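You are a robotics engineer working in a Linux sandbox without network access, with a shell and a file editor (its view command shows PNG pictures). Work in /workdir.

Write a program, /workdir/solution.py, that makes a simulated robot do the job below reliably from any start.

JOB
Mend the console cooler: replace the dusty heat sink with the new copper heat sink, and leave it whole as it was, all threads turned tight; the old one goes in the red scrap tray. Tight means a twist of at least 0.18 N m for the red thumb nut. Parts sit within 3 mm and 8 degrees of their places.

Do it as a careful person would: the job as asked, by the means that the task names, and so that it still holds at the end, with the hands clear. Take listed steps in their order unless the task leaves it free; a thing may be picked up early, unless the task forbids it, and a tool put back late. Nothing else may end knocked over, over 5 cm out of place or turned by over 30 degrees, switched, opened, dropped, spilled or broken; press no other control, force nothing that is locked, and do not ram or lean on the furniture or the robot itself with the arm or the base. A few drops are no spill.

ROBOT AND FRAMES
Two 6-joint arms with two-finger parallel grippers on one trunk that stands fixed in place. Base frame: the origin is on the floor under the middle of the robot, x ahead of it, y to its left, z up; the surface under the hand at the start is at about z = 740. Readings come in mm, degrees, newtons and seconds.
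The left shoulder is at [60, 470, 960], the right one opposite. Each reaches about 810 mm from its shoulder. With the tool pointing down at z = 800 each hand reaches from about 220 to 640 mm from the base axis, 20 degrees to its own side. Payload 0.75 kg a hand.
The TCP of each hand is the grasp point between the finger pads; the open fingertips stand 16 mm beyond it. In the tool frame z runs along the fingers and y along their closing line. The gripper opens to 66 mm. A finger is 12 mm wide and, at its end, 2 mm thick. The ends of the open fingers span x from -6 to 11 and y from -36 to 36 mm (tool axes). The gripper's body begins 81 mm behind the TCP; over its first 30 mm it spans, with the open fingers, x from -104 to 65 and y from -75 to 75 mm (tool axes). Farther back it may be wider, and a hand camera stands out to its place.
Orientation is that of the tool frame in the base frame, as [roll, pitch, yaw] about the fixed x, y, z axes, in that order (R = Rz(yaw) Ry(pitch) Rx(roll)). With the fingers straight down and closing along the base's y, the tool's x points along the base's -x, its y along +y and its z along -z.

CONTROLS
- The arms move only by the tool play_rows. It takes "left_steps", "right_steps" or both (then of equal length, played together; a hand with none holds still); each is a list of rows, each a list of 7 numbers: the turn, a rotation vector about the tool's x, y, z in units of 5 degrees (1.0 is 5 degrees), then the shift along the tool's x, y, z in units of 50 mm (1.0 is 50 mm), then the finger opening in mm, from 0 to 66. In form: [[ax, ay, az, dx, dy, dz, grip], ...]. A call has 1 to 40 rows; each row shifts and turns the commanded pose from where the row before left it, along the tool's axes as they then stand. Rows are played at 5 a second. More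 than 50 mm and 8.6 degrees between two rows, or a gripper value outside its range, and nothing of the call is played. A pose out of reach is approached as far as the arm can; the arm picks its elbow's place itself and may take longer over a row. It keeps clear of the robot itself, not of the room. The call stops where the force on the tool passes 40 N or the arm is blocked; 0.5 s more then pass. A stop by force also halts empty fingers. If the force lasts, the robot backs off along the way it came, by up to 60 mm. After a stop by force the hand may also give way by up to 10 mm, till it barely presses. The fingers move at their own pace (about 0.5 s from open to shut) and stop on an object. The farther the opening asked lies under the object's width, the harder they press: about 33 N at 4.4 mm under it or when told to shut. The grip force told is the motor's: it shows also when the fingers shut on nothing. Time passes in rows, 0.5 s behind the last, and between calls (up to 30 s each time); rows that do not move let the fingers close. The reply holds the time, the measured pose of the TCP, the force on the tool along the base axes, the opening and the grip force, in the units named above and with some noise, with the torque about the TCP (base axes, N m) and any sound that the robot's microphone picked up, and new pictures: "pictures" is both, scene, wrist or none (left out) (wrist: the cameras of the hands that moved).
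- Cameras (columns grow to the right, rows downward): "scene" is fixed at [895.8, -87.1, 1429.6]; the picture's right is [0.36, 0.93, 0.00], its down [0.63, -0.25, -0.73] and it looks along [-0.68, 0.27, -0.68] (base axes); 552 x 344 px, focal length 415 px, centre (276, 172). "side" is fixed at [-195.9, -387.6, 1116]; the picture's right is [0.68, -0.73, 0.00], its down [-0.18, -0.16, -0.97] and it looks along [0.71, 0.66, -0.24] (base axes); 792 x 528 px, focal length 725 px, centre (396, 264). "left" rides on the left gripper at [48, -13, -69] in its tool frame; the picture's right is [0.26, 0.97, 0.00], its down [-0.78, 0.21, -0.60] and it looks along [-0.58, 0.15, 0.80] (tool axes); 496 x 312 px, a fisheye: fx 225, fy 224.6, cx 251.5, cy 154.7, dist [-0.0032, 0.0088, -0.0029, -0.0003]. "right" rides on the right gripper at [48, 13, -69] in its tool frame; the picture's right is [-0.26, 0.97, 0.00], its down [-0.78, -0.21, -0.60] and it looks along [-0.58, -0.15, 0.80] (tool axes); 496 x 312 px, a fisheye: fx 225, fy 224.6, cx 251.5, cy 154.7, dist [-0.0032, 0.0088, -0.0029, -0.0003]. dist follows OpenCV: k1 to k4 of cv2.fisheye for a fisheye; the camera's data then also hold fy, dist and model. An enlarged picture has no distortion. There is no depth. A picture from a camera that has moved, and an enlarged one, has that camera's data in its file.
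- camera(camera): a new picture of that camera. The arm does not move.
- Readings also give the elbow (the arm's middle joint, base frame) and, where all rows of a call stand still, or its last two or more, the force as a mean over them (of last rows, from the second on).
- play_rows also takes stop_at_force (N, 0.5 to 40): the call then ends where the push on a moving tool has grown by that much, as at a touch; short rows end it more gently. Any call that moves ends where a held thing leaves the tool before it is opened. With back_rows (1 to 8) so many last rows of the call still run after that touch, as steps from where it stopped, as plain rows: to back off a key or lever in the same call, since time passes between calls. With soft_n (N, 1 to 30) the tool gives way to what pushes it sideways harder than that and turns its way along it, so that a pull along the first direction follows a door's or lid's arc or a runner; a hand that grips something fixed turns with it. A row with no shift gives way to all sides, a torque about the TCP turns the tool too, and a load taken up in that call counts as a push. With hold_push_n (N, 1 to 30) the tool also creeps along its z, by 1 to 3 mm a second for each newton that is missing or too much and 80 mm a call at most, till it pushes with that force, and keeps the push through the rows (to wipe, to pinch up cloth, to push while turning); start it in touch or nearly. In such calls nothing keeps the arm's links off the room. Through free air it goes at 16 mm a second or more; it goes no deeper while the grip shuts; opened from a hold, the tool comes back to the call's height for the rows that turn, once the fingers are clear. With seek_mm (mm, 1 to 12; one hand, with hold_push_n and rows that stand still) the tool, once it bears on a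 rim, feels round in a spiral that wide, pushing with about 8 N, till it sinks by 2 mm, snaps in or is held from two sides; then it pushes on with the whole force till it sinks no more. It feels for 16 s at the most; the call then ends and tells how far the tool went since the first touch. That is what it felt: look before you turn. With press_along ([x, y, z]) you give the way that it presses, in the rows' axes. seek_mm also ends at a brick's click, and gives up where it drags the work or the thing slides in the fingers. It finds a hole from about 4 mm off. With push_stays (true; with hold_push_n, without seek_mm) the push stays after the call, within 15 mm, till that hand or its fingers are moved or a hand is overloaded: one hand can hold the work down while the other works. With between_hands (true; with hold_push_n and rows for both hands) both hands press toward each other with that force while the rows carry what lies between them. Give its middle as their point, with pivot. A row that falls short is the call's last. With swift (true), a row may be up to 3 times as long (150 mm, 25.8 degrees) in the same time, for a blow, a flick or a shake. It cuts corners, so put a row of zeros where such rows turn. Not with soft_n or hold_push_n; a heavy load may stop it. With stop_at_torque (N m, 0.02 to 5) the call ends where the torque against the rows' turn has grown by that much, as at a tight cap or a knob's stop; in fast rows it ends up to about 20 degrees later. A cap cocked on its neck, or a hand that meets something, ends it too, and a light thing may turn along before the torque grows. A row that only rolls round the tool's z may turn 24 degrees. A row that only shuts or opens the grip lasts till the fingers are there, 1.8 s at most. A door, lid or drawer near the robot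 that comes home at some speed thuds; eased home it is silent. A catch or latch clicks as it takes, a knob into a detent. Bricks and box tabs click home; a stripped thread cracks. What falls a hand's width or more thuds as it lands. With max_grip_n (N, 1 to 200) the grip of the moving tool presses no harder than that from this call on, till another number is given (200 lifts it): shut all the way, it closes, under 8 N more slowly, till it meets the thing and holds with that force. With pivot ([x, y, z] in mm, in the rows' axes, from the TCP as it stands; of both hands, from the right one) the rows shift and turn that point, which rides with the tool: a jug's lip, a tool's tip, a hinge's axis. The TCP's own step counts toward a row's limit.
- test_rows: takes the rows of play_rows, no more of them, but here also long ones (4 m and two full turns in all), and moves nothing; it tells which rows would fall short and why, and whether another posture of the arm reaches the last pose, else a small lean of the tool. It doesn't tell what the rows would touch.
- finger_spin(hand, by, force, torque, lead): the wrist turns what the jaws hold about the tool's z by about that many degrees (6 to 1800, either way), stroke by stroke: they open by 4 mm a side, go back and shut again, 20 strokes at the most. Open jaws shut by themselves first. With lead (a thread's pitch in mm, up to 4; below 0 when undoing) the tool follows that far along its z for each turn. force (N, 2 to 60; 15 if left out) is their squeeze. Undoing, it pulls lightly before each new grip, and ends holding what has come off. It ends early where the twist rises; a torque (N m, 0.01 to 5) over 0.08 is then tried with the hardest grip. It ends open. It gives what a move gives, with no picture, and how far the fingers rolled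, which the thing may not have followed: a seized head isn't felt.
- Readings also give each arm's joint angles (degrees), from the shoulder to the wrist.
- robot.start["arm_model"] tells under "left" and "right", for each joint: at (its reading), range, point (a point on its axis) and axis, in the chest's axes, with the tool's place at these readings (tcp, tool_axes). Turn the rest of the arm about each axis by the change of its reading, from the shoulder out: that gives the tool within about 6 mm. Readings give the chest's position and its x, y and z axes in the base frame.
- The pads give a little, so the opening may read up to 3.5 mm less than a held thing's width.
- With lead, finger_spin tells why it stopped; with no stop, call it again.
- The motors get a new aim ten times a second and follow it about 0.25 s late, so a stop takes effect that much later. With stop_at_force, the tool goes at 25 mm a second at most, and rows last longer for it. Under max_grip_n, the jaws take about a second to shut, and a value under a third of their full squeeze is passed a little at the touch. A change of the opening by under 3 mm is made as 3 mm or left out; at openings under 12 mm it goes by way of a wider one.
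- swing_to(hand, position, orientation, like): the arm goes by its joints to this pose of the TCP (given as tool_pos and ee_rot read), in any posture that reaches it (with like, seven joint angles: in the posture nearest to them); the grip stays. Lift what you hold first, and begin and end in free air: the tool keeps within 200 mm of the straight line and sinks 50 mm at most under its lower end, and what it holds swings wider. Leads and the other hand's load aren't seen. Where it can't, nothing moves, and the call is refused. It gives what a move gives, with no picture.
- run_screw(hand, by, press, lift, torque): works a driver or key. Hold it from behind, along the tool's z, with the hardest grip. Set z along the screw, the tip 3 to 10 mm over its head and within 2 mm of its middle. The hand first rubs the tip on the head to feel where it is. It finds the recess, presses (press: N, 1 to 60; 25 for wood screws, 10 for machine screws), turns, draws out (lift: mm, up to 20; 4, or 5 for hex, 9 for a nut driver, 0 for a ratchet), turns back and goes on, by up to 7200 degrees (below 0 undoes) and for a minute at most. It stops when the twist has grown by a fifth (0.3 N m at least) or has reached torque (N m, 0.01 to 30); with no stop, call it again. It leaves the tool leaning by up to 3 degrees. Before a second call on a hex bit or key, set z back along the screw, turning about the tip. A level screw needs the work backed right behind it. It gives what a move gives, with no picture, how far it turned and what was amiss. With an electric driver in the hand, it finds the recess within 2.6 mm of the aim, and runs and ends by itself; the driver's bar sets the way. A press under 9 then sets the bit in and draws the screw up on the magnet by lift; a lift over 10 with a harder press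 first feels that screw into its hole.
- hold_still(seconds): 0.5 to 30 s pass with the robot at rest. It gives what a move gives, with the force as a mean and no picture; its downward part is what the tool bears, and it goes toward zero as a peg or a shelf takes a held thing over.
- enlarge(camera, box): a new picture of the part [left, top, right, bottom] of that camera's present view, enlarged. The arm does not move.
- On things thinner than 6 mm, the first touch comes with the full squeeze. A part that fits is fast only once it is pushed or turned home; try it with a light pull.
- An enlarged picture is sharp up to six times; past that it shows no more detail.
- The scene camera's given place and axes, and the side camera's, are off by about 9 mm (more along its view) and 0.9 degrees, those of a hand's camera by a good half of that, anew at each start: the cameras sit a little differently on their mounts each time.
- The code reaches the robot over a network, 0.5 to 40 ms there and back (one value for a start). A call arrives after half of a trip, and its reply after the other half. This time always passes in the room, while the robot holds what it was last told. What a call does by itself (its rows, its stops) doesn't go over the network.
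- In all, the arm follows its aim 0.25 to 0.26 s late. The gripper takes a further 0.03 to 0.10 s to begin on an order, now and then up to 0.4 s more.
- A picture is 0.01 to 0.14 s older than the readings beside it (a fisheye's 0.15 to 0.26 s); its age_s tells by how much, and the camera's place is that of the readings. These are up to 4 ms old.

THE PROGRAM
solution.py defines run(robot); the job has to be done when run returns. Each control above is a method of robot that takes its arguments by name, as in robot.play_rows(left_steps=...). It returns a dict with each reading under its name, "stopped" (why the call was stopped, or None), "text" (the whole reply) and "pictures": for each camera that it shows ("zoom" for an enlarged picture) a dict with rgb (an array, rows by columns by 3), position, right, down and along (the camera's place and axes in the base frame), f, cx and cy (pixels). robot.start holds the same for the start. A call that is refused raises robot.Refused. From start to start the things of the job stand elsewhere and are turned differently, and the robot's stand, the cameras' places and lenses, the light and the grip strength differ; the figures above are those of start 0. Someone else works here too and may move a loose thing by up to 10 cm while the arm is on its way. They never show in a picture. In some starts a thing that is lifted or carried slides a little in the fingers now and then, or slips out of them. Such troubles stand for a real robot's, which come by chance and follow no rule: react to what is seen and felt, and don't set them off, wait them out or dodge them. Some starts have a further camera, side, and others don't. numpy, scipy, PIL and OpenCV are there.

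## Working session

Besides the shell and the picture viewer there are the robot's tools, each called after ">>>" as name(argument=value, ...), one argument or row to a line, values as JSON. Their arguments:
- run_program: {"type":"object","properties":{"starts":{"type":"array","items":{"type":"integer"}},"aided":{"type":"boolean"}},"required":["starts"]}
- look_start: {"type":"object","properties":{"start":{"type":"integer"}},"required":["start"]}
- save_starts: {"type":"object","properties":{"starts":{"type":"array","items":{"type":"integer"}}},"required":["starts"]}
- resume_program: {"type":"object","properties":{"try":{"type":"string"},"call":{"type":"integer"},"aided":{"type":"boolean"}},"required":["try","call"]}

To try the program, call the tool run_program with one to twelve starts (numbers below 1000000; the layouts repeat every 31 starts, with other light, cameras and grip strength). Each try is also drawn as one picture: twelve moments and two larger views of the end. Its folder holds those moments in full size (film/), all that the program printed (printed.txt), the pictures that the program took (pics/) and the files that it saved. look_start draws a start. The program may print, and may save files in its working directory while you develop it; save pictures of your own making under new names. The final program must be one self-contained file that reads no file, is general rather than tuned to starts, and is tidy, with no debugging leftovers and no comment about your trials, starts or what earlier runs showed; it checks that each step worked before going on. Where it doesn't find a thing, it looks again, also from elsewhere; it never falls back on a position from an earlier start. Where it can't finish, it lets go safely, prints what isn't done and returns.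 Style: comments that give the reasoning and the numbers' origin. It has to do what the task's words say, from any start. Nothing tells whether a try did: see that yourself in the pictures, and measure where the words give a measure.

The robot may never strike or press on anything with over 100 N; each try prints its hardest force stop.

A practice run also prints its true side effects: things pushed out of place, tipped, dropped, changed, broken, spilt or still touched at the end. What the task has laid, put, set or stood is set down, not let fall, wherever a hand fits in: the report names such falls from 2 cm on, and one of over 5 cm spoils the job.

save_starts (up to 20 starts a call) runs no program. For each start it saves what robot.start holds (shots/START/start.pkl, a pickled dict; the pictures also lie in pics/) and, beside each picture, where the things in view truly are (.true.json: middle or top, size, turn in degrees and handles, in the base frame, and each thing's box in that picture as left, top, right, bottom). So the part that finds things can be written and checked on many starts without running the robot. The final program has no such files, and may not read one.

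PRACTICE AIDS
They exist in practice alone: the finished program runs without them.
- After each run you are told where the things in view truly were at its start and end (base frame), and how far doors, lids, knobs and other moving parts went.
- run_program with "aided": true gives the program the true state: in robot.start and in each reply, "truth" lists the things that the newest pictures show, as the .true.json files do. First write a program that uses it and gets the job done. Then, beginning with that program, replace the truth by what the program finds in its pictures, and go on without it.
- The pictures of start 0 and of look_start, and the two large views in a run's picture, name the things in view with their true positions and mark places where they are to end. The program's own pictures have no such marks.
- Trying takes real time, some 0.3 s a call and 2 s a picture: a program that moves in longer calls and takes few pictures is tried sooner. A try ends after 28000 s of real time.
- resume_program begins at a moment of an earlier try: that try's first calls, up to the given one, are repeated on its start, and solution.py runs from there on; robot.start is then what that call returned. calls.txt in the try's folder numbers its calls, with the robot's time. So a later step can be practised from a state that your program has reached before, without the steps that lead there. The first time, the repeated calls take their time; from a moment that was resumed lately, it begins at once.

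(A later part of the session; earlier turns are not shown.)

```bash
cd /workdir/dev && cat p7_eyes.py
```

```text
# ---------------------------------------------------------------------------
# The workplace: where everything is, and how that is found out
# ---------------------------------------------------------------------------

HIGH = 1040.0               # the TCP's height for looking round: over the leaflet's top
FOUND = 0.5                 # share of a thing's edges that a fit has to find


def upright(point, yaw=0.0):
    """Tool pose with the fingers straight down."""
    return shift(*point) @ rot_z(yaw) @ rot_y(180)


def raised(T, by):
    return shift(z=by) @ T


def leaned(T, point, towards, angle):
    """T turned about the point, so that what is above the point leans towards a place."""
    axis = np.cross((0, 0, 1), np.asarray(towards) - point)
    return shift(*point) @ pose(turn=angle * axis / norm(axis)) @ shift(*-np.asarray(point)) @ T


class Workplace:
    def __init__(self, robot):
        self.robot = robot
        self.arms = [Arm(robot, 'left'), Arm(robot, 'right')]
        self.arm = None         # the one at work; the other waits at its own side
        self.things = make_things()
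        (self.board, self.console, self.tray, self.dusty, self.copper,
         self.collar, self.fan, self.bar, *self.nuts) = self.things
        for part in (self.dusty, self.collar, self.fan, self.bar, *self.nuts):
            part.seated = True
        self.held = None        # the thing in the fingers
        self.in_hand = None     # and its pose in the tool's frame
        self.fixtures = [(stand_shape(), np.eye(4))]
        self.leaflet = None     # its pose
        # Bare ground, in cells of 2 mm in the board's frame: from the board's near edge (the
        # table ends there) to behind the leaflet's foot, and 140 mm beyond either end.
        self.xs, self.ys = np.arange(-450.0, 451, 2), np.arange(-120.0, 341, 2)
        self.bare, self.seen = np.zeros((2, len(self.ys), len(self.xs)), bool)

    # --- getting about ---

    def go(self, *poses, **options):
        """Moves the working arm through free air."""
        if not self.arm.move(*poses, **options):
            raise Trouble(f'the {self.arm.side} arm was stopped: {self.arm.reply["stopped"]}')

    def go_home(self, arm):
        self.arm = arm
        home = upright((300, np.sign(SHOULDER[arm.side][1]) * 380, HIGH))
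        self.travel(arm.rolled(home, 0), HIGH)

    def use(self, arm):
        """Makes this the working arm, and calibrates it as soon as the console is known."""
        if arm is not self.arm:
            self.go_home(self.arm)
            self.arm = arm
        if not arm.calibrated and self.console.T is not None:
            self.calibrate()

    def travel(self, T, level):
        """Up to the level, across, and down to the pose; round the leaflet's corner if need be."""
        self.arm.settle()
        way = [raised(end, max(level - end[2, 3], 0)) for end in (self.arm.tool, T)]
        if self.leaflet is not None and level < HIGH - 1:
            behind = [max(apply(inv(self.leaflet), end[:3, 3])[1] + 30, 0) for end in way]
            way[1:1] = [shift(*-depth * self.leaflet[:3, 1]) @ end
                        for depth, end in zip(behind, way) if depth]
        self.go(*way, T)

    def view_pose(self, arm, point, height, yaw=None, roll=0.0, lean=0):
        """A pose, leaning no more than it must, that shows the point clear of the fingers.

        The view is free between the tool's own direction and 29 degrees from it. The point is
        put at 14 degrees; the camera sits 48 mm beside the TCP and 69 mm behind it.
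        """
        for angle in range(lean, 46, 3):
            far = (height - point[2]) / np.cos(np.radians(angle))
            T = leaned(upright(point + (0, 0, far), yaw or 0.0), point, SHOULDER[arm.side], angle)
            for T in [arm.rolled(T, roll)] if yaw is None else [T, T @ rot_z(180)]:
                T = T @ shift(0.25 * (far + 69) - 48)
                if arm.reaches(T, 5):
                    return T
        return None

    # --- seeing things ---

    def place(self, thing, T):
        """Notes a thing's pose. What sits in the console goes with it."""
        if thing is self.console:
            for part in self.things:
                if part.seated:
                    part.T = T @ (part.seat if part.T is None else inv(thing.T) @ part.T)
        thing.T = T

    def in_front(self):
        """The fingers and what they hold, as fit_shape takes what may hide a thing."""
        hand = inv(self.arm.mount)
        return ([(fingers_shape(self.arm.opening), hand, 1.5)]
                + ([(self.held.shape, hand @ self.in_hand, 1.5)] if self.held else []))

    def screens(self, view, thing):
        """All that may hide the thing: hand, stand, and whatever reaches higher than its foot."""
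        foot = -np.inf if thing.T is None else thing.T[2, 3] + 2
        return self.in_front() + [(self.fixtures[0][0], inv(view.pose), 0.0)] + [
            (other.shape, inv(view.pose) @ other.T, 0.0) for other in self.things[1:]
            if other not in (thing, self.held) and other.T is not None
            and other.T[2, 3] + other.size[2] > foot]

    def close_up(self, points, margin):
        """A picture enlarged on the points, with margin mm round them."""
        lens = self.arm.lens
        points = apply(inv(self.arm.camera), points)
        pixels, size = lens.project(points), np.array(lens.rgb.shape[1::-1])
        scale = lens.f / np.linalg.norm(points, axis=1).mean()
        # A field of less than 125 mm would show ridges and bevels that the shapes lack.
        side = min(max(np.ptp(pixels, axis=0).max() + 2 * margin * scale, 125 * scale), size[1])
        corner = np.clip((pixels.min(0) + pixels.max(0) - side) / 2, 0, size - side)
        return self.arm.picture([int(c) for c in (*corner, *(corner + side))])

    def fit(self, view, thing, guesses, sigma):
        """The best fit of the thing from any of the guesses, in the base frame."""
        others = self.screens(view, thing)

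        def attempt(guesses, sigma):
            fit = max((fit_shape(view, thing.shape, T, T @ shift(z=thing.size[2]), sigma, others)
                       for T in inv(view.pose) @ np.array(guesses)), key=lambda fit: fit.share)
            return Fit(view.pose @ fit.T, fit.share, fit.count)

        best = attempt(guesses, sigma)
        for _ in range(3 if max(sigma[:3]) > 4 else 0):     # a wide search is narrowed down
            last, best = best, attempt([best.T @ move for move in (np.eye(4), *thing.alike)],
                                       np.minimum(sigma, 2.5))
            if best.share < last.share + 0.03:
                break
        return best

    def see_console(self, view):
        """Takes the console's pose from the picture: it is loose, and slides easily.

        True fits find 70 to 90 % of its edges, those that lock on beside it up to 65 %. So a
        poor fit may confirm its place, but not change it.
        """
        fits = []
        for spread in (3.0, 10.0):
            fits.append(self.fit(view, self.console, [self.console.T],
                                 (spread, spread, 1.5, 0.4, 0.4, spread / 2)))
            if fits[-1].share > 0.75:
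                break
        fit = max(fits, key=lambda fit: fit.share)
        if fit.share < (FOUND if norm(six(inv(self.console.T) @ fit.T)) < 2.5 else 0.67):
            raise Lost(self.console)
        self.place(self.console, fit.T)

    def see(self, thing, spread):
        """Takes a close look at a thing that should lie within spread mm of where it is noted."""
        view = self.close_up(apply(thing.T, thing.corners()), 2 * spread + 5)
        height, tilt = (spread / 2, spread) if thing.askew else (1, 2)
        fit = self.fit(view, thing, [thing.T], thing.sigma(spread, height, tilt))
        if fit.share < thing.least:
            raise Lost(thing)
        # A fit's tilt is uncertain by a degree or two; so little means that it lies flat.
        flat = shift(*fit.T[:3, 3]) @ rot_z(yaw_of(fit.T))
        top = shift(z=thing.size[2])
        self.place(thing, fit.T if tilt_of(fit.T) > 4 else shift(*(fit.T @ top - flat @ top)[:3, 3]) @ flat)

    def see_held(self, view):
        """Where the thing sits in the fingers. It can slide, and turn about their closing line."""
        thing, hand = self.held, inv(self.arm.mount)
        others = self.in_front()[:1]
        for spread in (2.0, 6.0):
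            pitch = spread * (0.3 if thing in self.nuts else 2)     # a nut's tilt hardly shows
            fits = [fit_shape(view, thing.shape, hand @ self.in_hand @ shift(k * FIN_PITCH),
                              hand @ shift(3, 0, 12), (spread, 0.5, spread, 0.5, pitch, 1), others)
                    for k in ((0, -1, 1) if thing in (self.dusty, self.copper) else (0,))]
            fit = max(fits, key=lambda fit: fit.share)
            if fit.share > thing.least:
                self.in_hand = inv(hand) @ fit.T
                return
        raise Trouble(f'the {thing.name} does not show in the fingers')

    def look_at_console(self):
        view = self.close_up(apply(self.console.T, self.console.corners()), 0)
        self.see_console(view)
        return view

    # --- finding things ---

    def level_at(self, point):
        """The height of the ground there."""
        if self.board.T is None:
            return BOARD
        on_board = np.abs(apply(inv(self.board.T), point)[:2]) < self.board.size[:2] / 2
        return BOARD if on_board.all() else TABLE

    def in_console(self, place):
        return (np.abs(apply(inv(self.console.T), place[:3, 3])[:2]) < (108, 88)).all()

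    def candidates(self, view, thing, middle, radius, screens=()):
        """(score, pose) of what looks like the thing, best first. A part that has fallen may also
        lie on the console's circuit board, or on what is built up there."""
        if thing is self.board:     # the console stands about on its middle
            middle, radius = self.console.T[:3, 3], 120
        cell = 3.0 if thing.size[0] > 200 else 2.0 if radius > 250 else 1.5
        span = np.arange(-1, 1, cell / (radius + thing.size[0] / 2)) * (radius + thing.size[0] / 2)

        def at(level):
            return TopView(view, shift(*middle[:2], level + thing.size[2]), span, span,
                           screens).matches(thing, radius)

        found = at(TABLE if thing is self.board else BOARD)
        if thing.askew:
            found = [match for match in found if not self.in_console(match[1])]
            for height in {19.0, thing.seat[2, 3]}:
                found += [match for match in at(BOARD + height) if self.in_console(match[1])]
        return sorted(found, key=lambda match: -match[0])[:4]

    def spot(self, view, thing, middle, least=0.05):
        """Whether the thing shows in the working hand's wide picture. If so, it is noted."""
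        # What looks like the thing, but is known to be another, is blotted out.
        others = [(other.shape, inv(view.pose) @ other.T, 4.0) for other in self.things
                  if other not in (thing, self.held) and other.T is not None
                  and (other.colour == thing.colour or (other.size == thing.size).all())]
        for score, guess in self.candidates(view, thing, middle, 240, self.in_front() + others):
            if score < least:
                break
            if abs(guess[2, 3] - BOARD) < 1:
                guess[2, 3] = self.level_at(guess[:3, 3])
            close = view if thing is self.board else self.close_up(apply(guess, thing.corners()), 25)
            guesses, sigma = [guess], (6, 6, 3, 1, 1, 4)
            if thing is self.console:       # under glare its outline may match any way round
                guesses = [guess @ rot_z(90 * k) for k in range(4)]
                sigma = (8, 8, 2, 0.5, 0.5, 4) if self.arm.calibrated else (10, 10, 10, 3, 3, 4)
            elif thing in (self.dusty, self.copper):
                guesses, sigma = [guess @ rot_z(30 * k) for k in range(6)], (6, 6, 3, 6, 6, 10)
            elif thing.askew:
                guesses, sigma = [guess, raised(guess, 8)], thing.sigma(6, 5, 8)
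            fit = self.fit(close, thing, guesses, sigma)
            # Seen from above, over half of a thing's edges show; a fit that hides them is wrong.
            if fit.share > thing.least and fit.count > 0.35 * len(thing.shape.points):
                if thing.T is not None:     # of its like-looking poses, the one nearest the last
                    turned = yaw_of(inv(fit.T) @ thing.T)
                    fit.T = fit.T @ rot_z(turned - wrap(turned, thing.period))
                self.place(thing, fit.T)
                return True
        return False

    def places_to_look(self, thing):
        """Where it was, then where the fixed cameras see its like, then all over."""
        if thing.T is not None:
            yield thing.T[:3, 3]
        self.go_home(self.arm)
        for name in ('scene', 'side'):
            if name in self.robot.start['pictures']:
                view = View(self.robot.camera(camera=name)['pictures'][name])
                view.pose = view.told
                yield from (T[:3, 3] for _, T in self.candidates(view, thing, (400, 0), 500)[:2])
        yield from ((x, y, BOARD) for x in (330, 500) for y in (0, -250, 250, -450, 450))

    def look_down_on(self, point, height=HIGH):
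        """Brings a hand's camera over the point, and tells whether one could go there."""
        point = np.array((*point[:2], BOARD))
        if not self.held and (not self.arm.calibrated or self.view_pose(self.arm, point, height) is None):
            self.use(min(self.arms, key=lambda arm: norm(SHOULDER[arm.side] - point)))
        T = self.view_pose(self.arm, point, height)
        if T is not None:
            self.travel(T, height)
        return T is not None

    def find(self, thing):
        for point in self.places_to_look(thing):
            if self.look_down_on(point) and self.spot(self.arm.picture(), thing, point):
                return
        raise Trouble(f'the {thing.name} is nowhere to be seen')

    # --- calibration ---

    def calibrate(self):
        """Finds where the camera sits on the hand, and the errors of the joints' zeros.

        The fingers give the first. The second follows from views of the console from all
        round, for it lies level and still. The second arm is fitted to the first one's console.
        """
        arm, console = self.arm, self.console
        known = any(other.calibrated for other in self.arms)
        start, mount, sights = shift(*console.T[:2, 3], BOARD) @ rot_z(yaw_of(console.T)), None, []

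        def misfits(x):
            C, lens = start @ pose(x[12:15], (0, 0, x[15])), mount @ pose(x[6:9], x[9:12])
            # A degree counts as 3 mm, which it is at the distance of the views.
            gaps = [six(inv(forward(arm.side, q + x[:6])) @ C @ inv(lens @ T)) * (1, 1, 1, 3, 3, 3)
                    for q, T in sights]
            trust = (0.7, 0.7, 0.7, 0.5) if known else (50, 50, 0.7, 20)
            return np.concatenate([*gaps, x / np.r_[[5] * 6, [1] * 3, [0.5] * 3, trust]])

        for x, height, roll, lean in ((0, 230, 0, 0), (-30, 215, 100, 0), (40, 175, -60, 9),
                                      (0, 190, -150, 0), (0, 165, 20, 0)):
            T = self.view_pose(arm, apply(console.T, (x, 0, 30)), BOARD + height, None, roll, lean)
            if T is None:
                continue
            self.travel(T, BOARD + 165)
            if mount is None:
                mount = arm.mount = self.see_fingers()
            view = self.close_up(apply(console.T, console.corners()), 10)
            # Errors of the joints turn the whole view about the hand.
            seen, hand = inv(view.pose) @ console.T, inv(arm.mount)
            for spread in (12 if len(sights) < 2 else 5, 2.5):
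                self.place(console, view.pose @ seen)
                fit = fit_shape(view, console.shape, seen, hand, [spread] * 3 + [spread / 4] * 3,
                                self.screens(view, console))
                seen = fit.T
            if fit.share > FOUND:
                sights.append((arm.read_q, seen))
            x = least_squares(misfits, np.zeros(16)).x
            arm.zeros, arm.reach, arm.mount = x[:6], reach_of(x[2]), mount @ pose(x[6:9], x[9:12])
            self.place(console, start @ pose(x[12:15], (0, 0, x[15])))
        if len(sights) < 3 or np.abs(misfits(x)).max() > 4:
            raise Lost(console)
        arm.calibrated = True

    def see_fingers(self):
        """The camera's pose on the hand. Its turn is told well, its place only to some mm."""
        arm = self.arm
        view, fingers = arm.picture((130, 50, 370, 290)), fingers_shape(min(arm.opening, OPEN))
        fit = Fit(inv(arm.mount))
        for spread in (7, 4, 2):    # at a wrong distance one finger alone fits, so several are tried
            fit = max((fit_shape(view, fingers, shift(z=z) @ fit.T, np.eye(4), [spread] * 3 + [0.5] * 3)
                       for z in (-spread, 0, spread)), key=lambda fit: fit.share)
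        return inv(fit.T) if fit.share > FOUND else arm.mount

    # --- the first look round ---

    def survey(self):
        for arm in self.arms:
            self.go_home(arm)
        self.find(self.console)
        self.use(self.arm)
        self.travel(self.view_pose(self.arm, self.console.T[:3, 3], HIGH, yaw_of(self.console.T) + 90),
                    HIGH)
        if not self.spot(self.arm.picture(), self.board, self.console.T[:3, 3]):
            self.find(self.board)
        if self.board.T[0, 1] < 0:          # its y is to point away from the robot
            self.board.T = self.board.T @ rot_z(180)
        self.board.T = shift(*self.board.T[:2, 3], TABLE) @ rot_z(yaw_of(self.board.T))
        for x, y in ((-300, -10), (-60, 180), (260, 170), (220, 0)):
            point = apply(self.board.T, (x, y, 12))
            T = self.view_pose(self.arm, point, HIGH, yaw_of(self.board.T) + 90)
            if T is not None:
                self.travel(T, HIGH)
                view = self.arm.picture()
                bare, seen = self.ground_in(view)
                self.bare, self.seen = self.bare | bare, self.seen | seen
                for thing in (self.tray, self.copper):
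                    if thing.T is None:
                        self.spot(view, thing, point, least=0.12)
        self.bare = ndimage.binary_closing(np.pad(self.bare, 2, 'edge'))[2:-2, 2:-2]    # grain
        self.find_leaflet()
        for thing in (self.tray, self.copper):
            if thing.T is None:
                self.find(thing)

    def ground_in(self, view):
        """The cells that show bare board or mat (no edges, and their colour), and all that show."""
        top = TopView(view, self.board.T @ shift(z=6), self.xs, self.ys, self.in_front())
        x, y = np.meshgrid(self.xs, self.ys)
        plain = ndimage.binary_erosion(top.seen & (np.abs(top.edges) < 0.35), border_value=1)
        on_board, bare = (np.abs(x) < 310) & (np.abs(y) < 120), np.zeros_like(plain)
        for zone, colour in ((on_board, self.board.colour), (~on_board, (-0.2, 0.2, 4.5))):
            alike = plain & zone & (top.likeness(colour) > 0.25)
            if alike.any():
                usual = np.median(top.colour[alike], axis=0)
                bare |= plain & zone & (top.likeness(usual, (0.08, 0.08, 0.6)) > 0.25)
        return bare, top.seen

    def strike_off(self, thing, place):
        """Notes that the ground under that pose is not bare after all."""
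        x, y = np.meshgrid(self.xs, self.ys)
        cells = apply(inv(place) @ self.board.T, np.stack([x, y, 0 * x], -1))[..., :2]
        self.bare &= (np.abs(cells) > thing.size[:2] / 2 + (10, 20)).any(-1)

    def find_leaflet(self):
        """Its foot is the line behind the board with bare mat before it and none behind it."""
        covered = np.where(self.bare, -1, self.seen * 1) * (self.ys > 130)[:, None]
        across, back = np.mgrid[-200:201:20, -22.5:60:15].reshape(2, -1)
        x, y, yaw = np.mgrid[-200:201:10, 130:300:4, -24:25:2].reshape(3, -1, 1)
        spots = x + 1j * y + (across + 1j * back) * np.exp(1j * np.radians(yaw))
        cells = [(spots.imag - self.ys[0]) / 2, (spots.real - self.xs[0]) / 2]
        best = (ndimage.map_coordinates(covered, cells, order=0) @ np.sign(back)).argmax()
        self.leaflet = self.board.T @ pose((x[best, 0], y[best, 0], 0), (0, 0, yaw[best, 0]))
        self.fixtures[1:] = [(leaflet_shape(), self.leaflet)]
```

```bash
cd /workdir/dev && cat p9_job.py pz_run.py
```

```text
# ---------------------------------------------------------------------------
# The job
# ---------------------------------------------------------------------------

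CARRY = BOARD + 122         # a carried part's foot passes over the nuts on their studs
GRIP = 20                   # N: firm for parts of a few hundred grams, and harmless to the fins
HARDEST = 200               # this limit leaves the grip its full force
END_ROLL = 166              # a stroke on a nut runs from one such roll to the other
PITCH = 1.0                 # of the studs' thread
SHARE = 50                  # degrees for one nut before the other's turn: 0.14 mm of the bar's tilt
TIGHT = 0.28                # N m: 0.18 are asked for, and the wrist's measure is off by up to 0.06


class Job(Planner):

    # --- feeling the way down ---

    def lower(self, T, heights):
        """Goes down through the heights over the pose. Where it bears, it tells how high it is.

        Each stage starts from the measured pose, which keeps the hand on its line. Bearing on
        something, the hand stays over its aim and the force grows by about 3 N a millimetre.
        """
        arm = self.arm
        for height in heights:
            step = np.clip(norm(raised(T, height)[:3, 3] - arm.tool[:3, 3]) / 2, 1.5, 4)
            done = arm.move(raised(T, height), step=step, free=False)
            self.check_held()
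            over = arm.tool[2, 3] - T[2, 3]
            if not done or over - height + (arm.push - 3) / 3 > 4:
                arm.play([arm.slack()])
                return over
        return None

    def centre(self, T, within):
        """Brings the hand to the pose. The joints stick and jump, which leaves any move 1 or 2 mm
        off by chance; so it is repeated till it ends near enough, asking a little less each time."""
        for ease in np.arange(0, 2, 0.12):
            off = (inv(T) @ self.arm.tool)[:3, 3]
            if norm(off[:2]) < within + ease and abs(off[2]) < 1.5 + ease:
                return
            self.go(T, step=4)
        raise Trouble('the hand does not get to its place')

    def check_held(self):
        """Raises Lost if the fingers no longer hold the part."""
        thing = self.held
        if thing and abs(self.arm.opening + 0.7 - thing.size[1]) > 2.5:
            thing.T, self.held = self.arm.tool @ self.in_hand, None
            raise Lost(thing)

    def go(self, *poses, **options):
        try:
            super().go(*poses, **options)
        finally:
            self.check_held()

    def look_in_hand(self):
        view = self.arm.picture((100, 0, 400, 300))
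        self.check_held()
        self.see_held(view)
        return view

    # --- picking up and putting down ---

    def take(self, thing, grasp):
        arm = self.arm
        arm.grip = OPEN
        self.travel(thing.T @ shift(z=50) @ grasp, CARRY + 19)
        for height, spread in ((50, 6.0), (18, 2.0)):
            if height < 50:
                arm.grip = opening_for(thing)
                self.go(thing.T @ shift(z=height) @ grasp, step=10)
            if not thing.seated:
                self.see(thing, spread)
            elif height < 50:
                self.look_at_console()
            if not self.can_hold(arm, thing, thing.T, grasp, -2, 0):
                raise Trouble(f'the {thing.name} cannot be gripped as planned')
        for height in (10, 5):
            self.go(thing.T @ shift(z=height) @ grasp, step=4)
        if self.lower(thing.T @ grasp, (2, 0)) is not None:
            raise Lost(thing)
        self.centre(thing.T @ grasp, 1.5)
        arm.play([arm.slack(), 0, 0], max_grip_n=GRIP)
        self.held, self.in_hand = thing, inv(grasp)
        self.check_held()
        seated, thing.seated, thing.askew = self.in_console(thing.T), False, False
        start = arm.tool
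        for height in (3, 7, 11):
            self.go(raised(start, height), step=2, free=False)
            # Friction alone reads 7 N at most; a console that hangs on a nut, 10 N and more.
            if seated and thing in self.nuts and arm.push < -9 and arm.tool[2, 3] < start[2, 3] + height - 4:
                self.go(start, step=2, free=False)
                self.release()
                thing.seated = True
                raise Trouble(f'the {thing.name} is still on its thread')
        for height in np.arange(22, seated * thing.entry + 30, 15):
            self.go(raised(start, height), step=4, free=False)

    def carry(self, place, height):
        T = raised(place @ inv(self.in_hand), height)
        self.travel(T, CARRY + T[2, 3] - height - place[2, 3])

    def release(self):
        arm, thing = self.arm, self.held
        thing.T, self.held = arm.tool @ self.in_hand, None
        arm.play([opening_for(thing)])
        self.go(raised(arm.tool, 25), step=6)

    def lay(self, thing, place):
        """Sets the held thing down on the ground or in the tray. The last 45 mm are felt, since
        something as tall as a heat sink may have been put there."""
        in_tray = inv(self.tray.T) @ place
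        self.carry(place, 60)
        self.look_in_hand()
        if norm(in_tray[:2, 3]) < 40:
            self.see(self.tray, 6.0)
            place = self.tray.T @ in_tray
        T = next((place @ grasp for arm, grasp in self.held_grasps()
                  if self.can_hold(arm, thing, place, grasp, -2, 0)), None)
        if T is None:
            raise Trouble(f'the {thing.name} cannot be set down as planned')
        self.go(raised(T, 45), step=8)
        over = self.lower(T, (*range(37, 4, -8), *range(2, -11, -3)))
        if over is None or over > 6:
            self.strike_off(thing, place)
            raise Trouble(f'the {thing.name} did not land where the ground should be')
        self.release()

    def seat(self, thing, place):
        """Puts the held part into the console, and tells whether it went in.

        Part and console are measured in one picture, so most errors of the hand cancel. Chamfers
        and pointed pins take up 1.5 mm. If the part still bears on a rim, it is lifted and tried
        again, later a little to each side.
        """
        in_console, rest = inv(self.console.T) @ place, THREAD * (thing in self.nuts)
        self.carry(place, thing.entry + 14)
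        for aside in ((0, 0), (0, 0), (1.2, 0), (-1.2, 0), (0, 1.2), (0, -1.2)):
            self.see_console(self.look_in_hand())
            place = self.console.T @ shift(*aside) @ in_console
            T = place @ inv(self.in_hand)
            if not self.can_hold(self.arm, thing, place, inv(self.in_hand), -2, 0):
                break
            for height in (9, 6, 4, 3.5, 3, 3, 3):
                self.go(raised(T, thing.entry + height), step=3)
                miss = apply(self.arm.tool @ self.in_hand, thing.marks) - apply(place, thing.marks)
                if height <= 4 and np.abs(miss[:, :2]).max() < 0.6:
                    break
            entering = thing.entry + np.arange(1, -8, -2)
            over = self.lower(T, [*entering[entering > rest + 4], *np.arange(entering[-1] - 6, rest + 4, -6),
                                  *(rest + np.arange(3, -8, -2))])
            if over is not None and abs(over - rest) < 2.5:
                self.release()
                return True
            self.go(raised(T, thing.entry + 12), step=4, free=False)
        return False

    def note_seat(self, thing):
        """Notes whether the part, as last seen, is in its seat, which then tells its pose better.

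        One that has missed lies higher by its entry, at one of its marks at least. A nut may
        stand anywhere on its thread.
        """
        seat = self.console.T @ thing.seat
        turned = yaw_of(inv(seat) @ thing.T)
        seat = seat @ rot_z(turned - wrap(turned, thing.period))
        if thing in self.nuts:
            seat = raised(seat, np.clip(self.rise_of(thing), 0, THREAD))
        miss = apply(thing.T, thing.marks) - apply(seat, thing.marks)
        thing.seated = (np.linalg.norm(miss[:, :2], axis=1).max() < 3 and miss[:, 2].min() > -5
                        and miss[:, 2].max() < np.clip(thing.entry / 4, 2.2, 5))
        thing.askew = not thing.seated
        if thing.seated:
            thing.T = seat
        return thing.seated

    def shows_in_seat(self, thing, rise=0.0):
        """Looks at the console, and tells whether the part sits in it, about rise over its seat."""
        view = self.look_at_console()
        seat = raised(self.console.T @ thing.seat, rise)
        turned = yaw_of(inv(seat) @ thing.T)
        fit = self.fit(view, thing, [seat @ rot_z(turned - wrap(turned, thing.period))],
                       thing.sigma(2, 2, 2))
        if fit.share > thing.least:
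            thing.T = fit.T
            return self.note_seat(thing)
        return False

    def move_once(self, thing, goals):
        """One pick and place towards one of the poses that goals() lists, or else to a free spot.
        Tells whether the thing has arrived."""
        arm, grasp, place, last = self.plan(thing, goals and goals())
        if arm is not self.arm:
            self.use(arm)       # its calibration shifts what is noted, so the plan is made anew
            return False
        if not self.held:
            self.take(thing, grasp)
        if not self.in_console(place):
            self.lay(thing, place)
            return last and (goals is None or self.check_in_tray(thing))
        place = min(goals(), key=lambda goal: norm(six(inv(place) @ goal)))
        if not self.seat(thing, place):
            self.lay(thing, self.plan(thing, None)[2])      # a new grasp may suit better
        elif not self.shows_in_seat(thing, THREAD * (thing in self.nuts)):
            raise Lost(thing)
        return thing.seated

    def fit_part(self, part):
        return part.seated or self.move_once(part, lambda: self.seats(part))

    def check_in_tray(self, thing, spread=2.5):
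        self.see(self.tray, spread)
        self.see(thing, spread)
        off = (inv(self.tray.T) @ thing.T)[:3, 3]
        return np.abs(off[:2]).max() < 30 and off[2] < 10 and tilt_of(thing.T) < 8

    # --- when something goes wrong ---

    def persist(self, attempt, *details):
        """Repeats the attempt till it tells that it has worked, and recovers from its troubles."""
        trouble = None
        for _ in range(10):
            try:
                if trouble:
                    print('Trying again:', trouble)
                    self.recover(trouble)
                trouble = None
                if attempt(*details):
                    return
            except Trouble as new:
                trouble = new
        raise trouble or Trouble('ten attempts did not do it')

    def back_off(self):
        """Draws the hand up, clear of everything. Fingers that hold no part let go first."""
        arm = self.arm
        if not self.held and arm.grip == 0:
            arm.play([min(arm.opening + 12, OPEN)])
        if arm.tool[2, 3] < CARRY + 19:
            self.go(raised(arm.tool, 25), step=4, free=False)
            self.go(raised(arm.tool, max(CARRY + 19 - arm.tool[2, 3], 0)), step=10)

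    def recover(self, trouble):
        self.back_off()
        if not isinstance(trouble, Lost):
            return
        thing = trouble.thing
        if not self.held:
            self.arm.grip = OPEN
        if thing.seat is None:
            return self.find(thing)
        if self.in_console(thing.T):
            self.look_down_on(self.console.T[:3, 3], BOARD + 190)
            if self.shows_in_seat(thing, np.clip(self.rise_of(thing), 0, THREAD) * (thing in self.nuts)):
                return
        thing.seated, thing.askew = False, True
        self.find(thing)
        self.note_seat(thing)

    def clear_away(self):
        """Sets down what is held, if that can be done, and clears the hands away."""
        for last in (self.back_off, lambda: self.held and self.persist(self.move_once, self.held, None),
                     lambda: self.go_home(self.arm)):
            try:
                last()
            except (Trouble, self.robot.Refused) as trouble:
                print('While letting go:', trouble)

    # --- the thumb nuts ---

    def spin_pose(self, arm, nut, roll):
        """The grasp for turning a nut. At the end of its reach the hand leans a little; the round
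        nut then rolls between the pads as in a universal joint."""
        head = apply(nut.T, (0, 0, 9))
        for lean in range(13):
            T = leaned(nut.T @ grasp_of(nut, 0, 0) @ shift(0.5), head, SHOULDER[arm.side], lean)
            if all(arm.reaches(raised(arm.rolled(T, 0), height), 2) for height in (0, 25)):
                return arm.rolled(T, roll), lean
        return None, np.inf

    def rise_of(self, nut):
        """How far the nut is taken to stand over its seat."""
        return (inv(self.console.T @ nut.seat) @ nut.T)[2, 3]

    def see_nut(self, nut, turned):
        """Notes the nut's rise after a turn. The count of the turns tells it better than a picture,
        which is off by up to 1.5 mm; but the picture shows a nut that has stayed far behind."""
        rise = self.rise_of(nut) - turned / 360 * PITCH
        view = self.look_at_console()
        seat = self.console.T @ nut.seat
        fit = self.fit(view, nut, [raised(seat, min(rise, THREAD))], (1, 1, 2, 0.3, 0.3, 1))
        if fit.share < nut.least:
            raise Lost(nut)
        seen = (inv(seat) @ fit.T)[2, 3] + 0.45     # against the shaded side, it fits that much low
        behind = max(np.sign(turned) * (seen - min(rise, THREAD)) - 1.5, 0)
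        nut.T = raised(seat, min(rise + 0.6 * np.sign(turned) * behind, THREAD))
        return seen

    def come_to(self, nut, roll):
        self.use(min(self.arms, key=lambda arm: self.spin_pose(arm, nut, 0)[1]
                     + (0 if arm.calibrated else 4) + 0.5 * (arm is not self.arm)))
        T, _ = self.spin_pose(self.arm, nut, roll)
        if T is None:
            raise Trouble(f'the {nut.name} is out of reach')
        self.arm.grip = opening_for(nut)
        self.travel(raised(T, 25), CARRY + 19)
        self.look_at_console()
        for height in (14, 7, 3):
            self.go(raised(self.spin_pose(self.arm, nut, roll)[0], height), step=4)

    def grip_nut(self, nut, force):
        self.arm.play([self.arm.slack(), 0, 0], max_grip_n=force)
        if abs(self.arm.opening + 0.7 - nut.size[1]) > 2.5:
            raise Trouble(f'the fingers missed the {nut.name}')

    def stroke(self, nut, by, force):
        """One turn of the wrist on the nut; by > 0 does it up. The hand is centred anew each time,
        since a nut that is held off the axis creeps out of the pads."""
        arm, start = self.arm, -np.sign(by) * END_ROLL
        self.centre(self.spin_pose(arm, nut, start)[0], 0.9)
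        self.grip_nut(nut, force)
        done = arm.play(arm.rolls(start, start + by))
        turned = arm.read_q[5] - start
        if not done:        # the nut is noted as low as it may be, for it may have become tight
            nut.T = raised(nut.T, -min(max(turned, by) / 360 * PITCH, self.rise_of(nut)))
            raise Trouble(f'the fingers slid off the {nut.name}')
        arm.play([opening_for(nut) - 5, *arm.rolls(arm.read_q[5], start)])
        self.see_nut(nut, turned)

    def undo(self, nut):
        """Turns the nut till it rests on the stud's tip. Only breaking it loose takes force."""
        self.come_to(nut, END_ROLL)
        for _ in range(12):
            rise = self.rise_of(nut)
            self.stroke(nut, -2 * END_ROLL, HARDEST if rise < 0.5 else 12)
            if rise > THREAD - 0.7:         # that stroke ended well past the thread's end
                return self.go(raised(self.arm.tool, 20), step=6)
        raise Trouble(f'the {nut.name} does not come off')

    def remove_nut(self, nut):
        if nut.seated:
            self.undo(nut)
        return self.move_once(nut, None)

    def run_down(self, nut):
        """Turns the nut down till it just clears the bar. The bar rocks on the fan like a see-saw,
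        so neither nut may press on it before the other is there too. The last half turn is felt,
        since a fast stroke on a tight nut would drag the console."""
        self.come_to(nut, -END_ROLL)
        for _ in range(12):
            left = 360 * self.rise_of(nut) / PITCH
            if left < 220:
                self.twist_up(nut, left, TIGHT / 2)
                return True
            self.stroke(nut, min(left - 180, 2 * END_ROLL), 12)
        nut.seated = False      # it has not caught, so it is lifted and put on anew
        raise Trouble(f'the {nut.name} does not go down its thread')

    def replace_nut(self, nut):
        if not nut.seated:
            if not self.fit_part(nut):
                return False
            nut.T = raised(self.console.T @ nut.seat, THREAD)
        return self.run_down(nut)

    def twist_up(self, nut, by, enough):
        """Does the nut up in steps, by so many degrees at most; tells whether it took enough twist.

        On the nut's corners the pads slip at 0.2 N m; on the next flats they hold 0.4. A hand that
        slips for long rolls off the nut sideways, so it lets go when it has strayed 2.5 mm.
        """
        arm = self.arm
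        self.centre(self.spin_pose(arm, nut, -END_ROLL)[0], 0.9)
        friction = 0.0
        for _ in range(3):
            arm.play([arm.aim @ rot_z(3), arm.grip])
            friction += arm.twist / 3
        self.grip_nut(nut, HARDEST)
        start, roll, twist = arm.tool, arm.read_q[5], 0.0
        while (twist < enough and arm.read_q[5] - roll < by and arm.opening > nut.size[1] - 2.5
               and abs((inv(arm.tool) @ start)[0, 3]) < 2.5):
            # The twist grows by 0.01 N m a degree, on a tight nut by 0.03, so it ends little too high.
            loose = twist < 0.08 and arm.read_q[5] - roll > 3
            if not arm.play([arm.aim @ rot_z(12 if loose else 5), 0, 0]):
                raise Trouble(f'the fingers slid off the {nut.name}')
            twist = arm.twist - friction
        arm.play([opening_for(nut) - 5])
        nut.T = self.console.T @ nut.seat
        if abs(self.see_nut(nut, 0)) > 2:
            raise Trouble(f'the {nut.name} is stuck above the bar')
        self.go(raised(arm.tool, 20), step=6)
        return twist >= enough

    def tighten(self):
        """The nuts in turn, so that the bar stays level, till both have been found tight and the
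        first of them again after that."""
        tight = 0
        for nut in 10 * self.nuts[::-1]:
            self.come_to(nut, -END_ROLL)
            tight = tight + 1 if self.twist_up(nut, SHARE, TIGHT) else 0
            if tight == 3:
                return True
        raise Trouble('the thumb nuts do not get tight')

    # --- the whole job ---

    def keep_spots(self):
        """The largest parts choose first, lest the small ones break up the room."""
        for part in (self.collar, self.dusty, self.bar, self.fan, *self.nuts):
            spots = self.free_spots(part)
            part.spot = next(self.parking(self.arm, part, grasp_of(part, 0, 0), spots), None)

    def look_round(self):
        self.survey()
        self.keep_spots()
        return True

    def scrap(self):
        return self.move_once(self.dusty, self.tray_places)

    def check_scrap(self):
        """Someone may have moved the tray or the old sink meanwhile."""
        if not self.held:
            self.look_down_on(self.tray.T[:3, 3])
            if self.check_in_tray(self.dusty, 6.0):
                return True
        return self.scrap()

    def steps(self):
        """(words, method, its arguments) of each step. The leaflet gives the order of the parts."""
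        covers = (self.bar, self.fan, self.collar)
        return [('look the workplace over', self.look_round),
                *((f'take off the {nut.name}', self.remove_nut, nut) for nut in self.nuts),
                *((f'take off the {part.name}', self.move_once, part, None) for part in covers),
                ('put the dusty heat sink in the tray', self.scrap),
                *((f'fit the {part.name}', self.fit_part, part) for part in (self.copper, *covers[::-1])),
                *((f'screw on the {nut.name}', self.replace_nut, nut) for nut in self.nuts),
                ('tighten the thumb nuts', self.tighten),
                ('check the scrap tray', self.check_scrap)]


def run(robot):
    job = Job(robot)
    steps = job.steps()
    for k, (_, *step) in enumerate(steps):
        try:
            job.persist(*step)
        except (Trouble, robot.Refused) as trouble:
            print(f'Stopped, for {trouble}. Not done:', '; '.join(words for words, *_ in steps[k:]))
            return job.clear_away()
    job.clear_away()
    print('The cooler is mended.')
```

```bash
cd /workdir/dev && cat p6_arm.py p8_plan.py
```

```text
# ---------------------------------------------------------------------------
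# One arm: moving it exactly in spite of friction and of wrong joint zeros
# ---------------------------------------------------------------------------

# Friction lets each joint trail its aim. Reading minus aim, in degrees, while the joint turns
# up (first row) and down (second row), as measured; each arm refines its own copy as it goes.
LAG = np.array([[-0.15, 0.3, 0.0, -0.15, -0.25, -0.25],
                [0.15, 1.8, 0.6, 0.15, 0.25, 0.25]])
OPEN = 66.0
# The joints' ranges. Wrist pitch is kept over 12 degrees: near 0 the two rolls line up and race.
LOWEST = np.array([-170, -100, 5, -150, 12, -169])
HIGHEST = np.array([170, 69.5, 170, 150, 123, 169])
STRAIGHTEST = 33.0          # the elbow's angle at full reach; the robot stops it at 31


def reach_of(elbow_zero):
    return norm(wrist_of('left', forward('left', (0, 0, STRAIGHTEST + elbow_zero, 0, 0, 0))))


class Trouble(Exception):
    """A step that did not work."""


class Lost(Trouble):
    """A thing is not where it should be."""

    def __init__(self, thing):
        super().__init__(f'the {thing.name} is not where it was')
        self.thing = thing


class Arm:
    def __init__(self, robot, side):
        self.robot, self.side = robot, side
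        self.zeros = np.zeros(6)            # true joint angles minus read ones
        self.reach = reach_of(0.0)          # how far the wrist gets from the shoulder
        self.lag = LAG.copy()
        self.grip = OPEN
        self.calibrated = False
        self.take(robot.start)
        self.aim = self.slack()             # the commanded pose, from which the next row starts
        self.lens = View(robot.start['pictures'][side])
        self.mount = inv(self.read) @ self.lens.told

    def take(self, reply):
        self.reply = reply
        self.read = shift(*reply[self.side + '_tool_pos'])
        self.read[:3, :3] = Rotation.from_euler(
            'xyz', reply[self.side + '_ee_rot'], degrees=True).as_matrix()
        self.read_q = joints(self.side, self.read)
        self.opening = reply[self.side + '_opening']
        if reply.get('stopped'):            # the robot then takes its reading as the aim
            self.aim = self.read.copy()

    @property
    def tool(self):
        return forward(self.side, self.read_q + self.zeros)

    @property
    def camera(self):
        return self.tool @ self.mount

    @property
    def push(self):
        """The upward force on the tool. Friction alone gives about 3 N while it sinks."""
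        return self.reply[self.side + '_force'][2]

    @property
    def twist(self):
        """The torque against a rising roll, friction included.

        The last joint gives way by a degree for 0.14 N m. That and the torque reading are each
        off by about 0.04 N m, so their mean is taken.
        """
        return (0.14 * (joints(self.side, self.aim)[5] - self.read_q[5])
                - self.read[:3, 2] @ self.reply[self.side + '_wrist_torque']) / 2

    def near(self, poses, spare=0.0):
        """Whether a pose, or each of many, is near enough to leave spare mm of reach."""
        return np.linalg.norm(wrist_of(self.side, poses), axis=-1) < self.reach - spare

    def reaches(self, T, spare=0.0):
        """Whether the pose can be taken, with spare mm of reach and degrees of roll left."""
        if not self.near(T, spare):
            return False
        q = joints(self.side, T) - self.zeros
        return (q > LOWEST).all() and (q < HIGHEST).all() and abs(q[5]) < HIGHEST[5] - spare

    def rolled(self, T, roll):
        """The pose turned about its z, so that the last joint reads roll."""
        return T @ rot_z(roll + self.zeros[5] - joints(self.side, T)[5])

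    def within_reach(self, T):
        """The pose, drawn level towards the shoulder if it lies too far out."""
        x, y, z = wrist_of(self.side, T)
        excess = max(0.0, 1 - np.sqrt(self.reach ** 2 - z * z) / np.hypot(x, y))
        return shift(-excess * x, -excess * y) @ T

    def play(self, aims, **options):
        """Plays rows through the aims: poses, or numbers that set the grip. True if all ran."""
        rows = []
        for aim in aims:
            if np.isscalar(aim):
                self.grip = float(aim)
                rows.append([0.0] * 6 + [self.grip])
                continue
            start, whole = self.aim, six(inv(self.aim) @ aim)
            pure_roll = norm(whole[:5]) < 1e-6
            count = int(max(norm(whole[:3]) / 49, norm(whole[3:]) / (23.9 if pure_roll else 8.5))) + 1
            for k in range(count):
                stage = between(start, aim, (k + 1) / count)
                step, self.aim = six(inv(self.aim) @ stage), stage
                rows.append([*(step[3:] / 5).tolist(), *(step[:3] / 50).tolist(), self.grip])
        for k in range(0, len(rows), 40):
            self.take(self.robot.play_rows(**{self.side + '_steps': rows[k:k + 40]}, **options))
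            if self.reply['stopped']:
                return False
        return True

    def move(self, *poses, step=30.0, free=True, **options):
        """Moves the true tool along straight lines through the poses, step mm a row.

        Each joint's aim leads by its lag, so that the tool itself keeps to the line. A move
        through free air tells what the lags are.
        """
        here, q = self.tool, self.read_q
        lag = q - joints(self.side, self.aim)
        aims, run = [], np.zeros(6)
        for T in map(self.within_reach, poses):
            # The tool's roll goes by its joint, which cannot pass its stop.
            q0, q1 = joints(self.side, here), joints(self.side, T)
            count = int(max(norm(T[:3, 3] - here[:3, 3]) / step,
                            np.abs(q1 - q0).max() / min(7.0, step))) + 1
            for share in np.arange(1, count + 1) / count:
                stage = between(here @ rot_z(-q0[5]), T @ rot_z(-q1[5]), share)
                wanted = joints(self.side, self.within_reach(stage))
                wanted[5] = q0[5] + share * (q1[5] - q0[5])
                change = wanted - self.zeros - q
                q = q + change
                run = np.where(run * change > 0, run + change, change)
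                lag = np.where(np.abs(run) < 0.03, lag, np.where(run > 0, *self.lag))
                aims.append(forward(self.side, q - lag))
            here = T
        done = self.play(aims, **options)
        miss = np.where(np.abs(run) < 0.03, 0, self.read_q - q)
        if done and np.abs(miss).max() > 3:     # more than any lag: the robot has cut the aim short
            self.settle()
            return False
        if done and free:       # sag shifts both lags of a joint, friction only the one in use
            self.lag += miss * np.where([run > 0, run < 0], 0.5, 0.3)
            self.lag = np.clip(self.lag, LAG - 1, LAG + 1)
        return done

    def rolls(self, start, end, step=23.8):
        """Aims that turn the last joint alone from one reading to the other."""
        base = self.aim @ rot_z(-joints(self.side, self.aim)[5])
        return [base @ rot_z(angle)
                for angle in np.linspace(start, end, int(abs(end - start) / step) + 2)[1:]]

    def slack(self):
        """The aim that leaves each joint in the middle of its friction, pressing on nothing."""
        return forward(self.side, self.read_q - self.lag.mean(0))

    def settle(self):
        """Sets the commanded pose anew, without moving. No reading tells that pose, and rows only
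        add to it, so the noted one drifts; but a swing states it outright."""
        T = self.slack()
        try:
            reply = self.robot.swing_to(
                hand=self.side, position=T[:3, 3].tolist(), like=self.reply[self.side + '_joint angles'],
                orientation=Rotation.from_matrix(T[:3, :3]).as_euler('xyz', degrees=True).tolist())
        except self.robot.Refused:
            return
        self.aim = T
        self.take(reply)

    def picture(self, box=None):
        """A picture of the hand's camera, enlarged to the box. Its pose is the calibrated one."""
        # A picture is up to 0.26 s older than the readings, so the arm has to be at rest.
        self.take(self.robot.hold_still(seconds=0.5))
        if box is None:
            view = View(self.robot.camera(camera=self.side)['pictures'][self.side])
        else:
            view = View(self.robot.enlarge(camera=self.side, box=list(box))['pictures']['zoom'])
        view.pose = self.camera
        return view


# ---------------------------------------------------------------------------
# Planning: which arm, which grasp, and where a part is laid down
# ---------------------------------------------------------------------------

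def grasp_of(thing, turn, lean):
    """The tool's pose in the thing's frame. It leans about the closing line, so the pads lie flat.

    A nut is held on the tool's axis, so that rolling spins it true; all else in the middle of
    the pads.
    """
    tips = thing.tips + 5 * abs(np.sin(np.radians(lean)))
    return (rot_z(turn) @ shift(z=tips) @ rot_y(180 + lean)
            @ shift(-0.5 if thing.period == 1 else -2.8, 0, -16))


def opening_for(thing):
    return min(thing.size[1] + 14, OPEN)


class Planner(Workplace):
    def clearance(self, arm, T, thing):
        """The room round the open hand at that pose, the thing it is after left aside. The
        fingertips are meant to come near the ground, so that counts only from 2 mm down."""
        hand = hand_shape(opening_for(thing), arm.mount[:3, 3])
        corners = apply(T, hand.corners)

        def gap(shape, place):
            points = np.vstack([shape.edges_from((1000, 0, 0))[0][::2], shape.corners])
            return min(hand.distance(apply(inv(T) @ place, points)),
                       shape.distance(apply(inv(place), corners)))

        ground = min(corners[:, 2].min() - TABLE, gap(self.board.shape, self.board.T))
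        return min(ground if ground < 2 else np.inf, *(gap(*fixture) for fixture in self.fixtures),
                   *(gap(other.shape, other.T) for other in self.things[1:] if other is not thing))

    def can_hold(self, arm, thing, place, grasp, room=2.0, spare=4.0):
        """Whether the arm can hold the thing at that place, and lift it clear of it."""
        T = place @ grasp
        lift = 15 + (thing.entry if self.in_console(place) else 0)
        return (arm.reaches(T, spare) and arm.reaches(raised(T, lift), spare)
                and self.clearance(arm, T, thing) >= room)

    def grasps(self, thing, places, room, most):
        """(arm, grasp) that suit one of the places and lean by most degrees or less: upright ones
        and the working arm first, and among equals the one with the least roll."""
        choices = []
        for arm, lean in itertools.product(self.arms, range(-most, most + 1, 3)):
            cost = abs(lean) + (0 if arm is self.arm else 6 if arm.calibrated else 14)
            for turn in range(0, 360, 30 if thing in self.nuts else 180):
                grasp = grasp_of(thing, turn, lean)
                near = [place for place in places if arm.near(place @ grasp)]
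                if near:
                    roll = abs(joints(arm.side, near[0] @ grasp)[5])
                    choices.append((cost + roll / 180, arm, grasp, near))
        for _, arm, grasp, near in sorted(choices, key=lambda choice: choice[0]):
            if any(self.can_hold(arm, thing, place, grasp, room) for place in near):
                yield arm, grasp

    def held_grasps(self):
        """The grasp on the held part. Then the same with the part up to 12 degrees aslant, which
        may suit the arm better: it is set down on an edge, 12 mm high at most, and settles."""
        for tilt in (0, 4, -4, 8, -8, 12, -12):
            high = self.held.size[0] * abs(np.sin(np.radians(tilt)))
            if high < 12:
                yield self.arm, shift(z=high / 2) @ rot_y(tilt) @ inv(self.in_hand)

    def seats(self, thing):
        """Its poses in the console. The new sink may go either way round, a nut any way."""
        turns = range(0, 360, 30) if thing in self.nuts else (0, 180) if thing is self.copper else (0,)
        return [self.console.T @ thing.seat @ rot_z(turn) for turn in turns]

    def tray_places(self):
        """Poses on the tray's floor: in the middle, or drawn 14 mm towards a side or corner."""
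        return [self.tray.T @ pose((x, y, 4), (0, 0, turn)) for x, y, step in
                [(0, 0, 15)] + [(x, y, 90) for x in (-14, 14) for y in (-14, 14)]
                for turn in range(0, 360, step)]

    def free_spots(self, thing):
        """Poses on bare ground with room for the thing and the fingers, the handiest first."""
        free, to_board = self.bare.astype(np.uint8), inv(self.board.T)
        for other in self.things[1:]:
            for place in (other.T, other.spot):
                if other is not thing and place is not None:
                    size = other.size[:2] + (6, 6 if other in (self.console, self.tray) else 24)
                    corners = apply(to_board @ place, [(*c, 0) for c in rect(0, 0, *size)])[:, :2]
                    cv2.fillConvexPoly(free, np.int32((corners - (self.xs[0], self.ys[0])) / 2), 0)
        near = (self.console.T if thing.spot is None else thing.spot)[:2, 3]
        spots = []
        for turn in range(0, 180, 15):
            fits = []
            for margin in ((8, 24), (28, 44)):      # just enough, and with room to spare
                cells = apply(rot_z(turn), [(*c, 0) for c in rect(0, 0, *(thing.size[:2] + margin) / 2)])
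                kernel = cv2.fillConvexPoly(np.zeros((91, 91), np.uint8), np.int32(cells[:, :2] + 45.5), 1)
                fits.append(cv2.erode(free, kernel, borderType=cv2.BORDER_CONSTANT, borderValue=0))
            for row, column in 4 * np.argwhere(fits[0][::4, ::4]):
                point = apply(self.board.T, (self.xs[column], self.ys[row], 0))
                cost = norm(point[:2] - near) + (0 if fits[1][row, column] else 200)
                spots.append((cost, turn, *point[:2], self.level_at(point)))
        turns = {turn: rot_z(yaw_of(self.board.T) + turn) for turn in range(0, 360, 15)}
        poses = np.zeros((len(spots), 2, 4, 4))
        for pair, (_, turn, *point) in zip(poses, sorted(spots)):
            pair[:] = turns[turn], turns[turn + 180]
            pair[:, :3, 3] = point
        return poses.reshape(-1, 4, 4)

    def parking(self, arm, thing, grasp, spots, room=2.0, spare=25.0):
        """The spots where the arm can lay the thing down, with enough room and reach to spare
        that it can be taken again though it lies a little off."""
        return (spot for spot in spots[arm.near(spots @ grasp, spare)]
                if self.can_hold(arm, thing, spot, grasp, room + 5, spare))

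    def plan(self, thing, goals):
        """(arm, grasp, place, whether that is a goal) for the next move of the thing.

        With no goals, the place is a free spot. If no one grasp suits both where the thing lies
        and a goal, it is a free spot from which another grasp does. Two moves with a hand that
        leans little come before one with a hand that leans much.
        """
        spots = self.free_spots(thing)
        for most, room in ((24, 2.0), (33, 2.0), (42, -2.0)):
            holds = []
            for arm, grasp in self.held_grasps() if self.held else self.grasps(thing, [thing.T], room, most):
                holds.append((arm, grasp))
                if goals is None:
                    places = self.parking(arm, thing, grasp, spots, room, 25 if room > 0 else 5)
                else:
                    places = sorted(goals, key=lambda goal: abs(joints(arm.side, goal @ grasp)[5])
                                    + 5 * norm(goal[:3, 3] - goals[0][:3, 3]))
                for place in places:
                    if self.can_hold(arm, thing, place, grasp, room):
                        return arm, grasp, place, True
            onward = list(itertools.islice(self.grasps(thing, goals or [], room + 2, most), 4))
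            for (arm, grasp), (other, regrasp) in itertools.product(holds, onward):
                relays = spots[other.near(spots @ regrasp, 12)]
                for spot in self.parking(arm, thing, grasp, relays, room, 8):
                    if self.can_hold(other, thing, spot, regrasp, room + 5, 12):
                        return arm, grasp, spot, False
        raise Trouble(f'there is no place for the {thing.name}') if self.held else Lost(thing)
```

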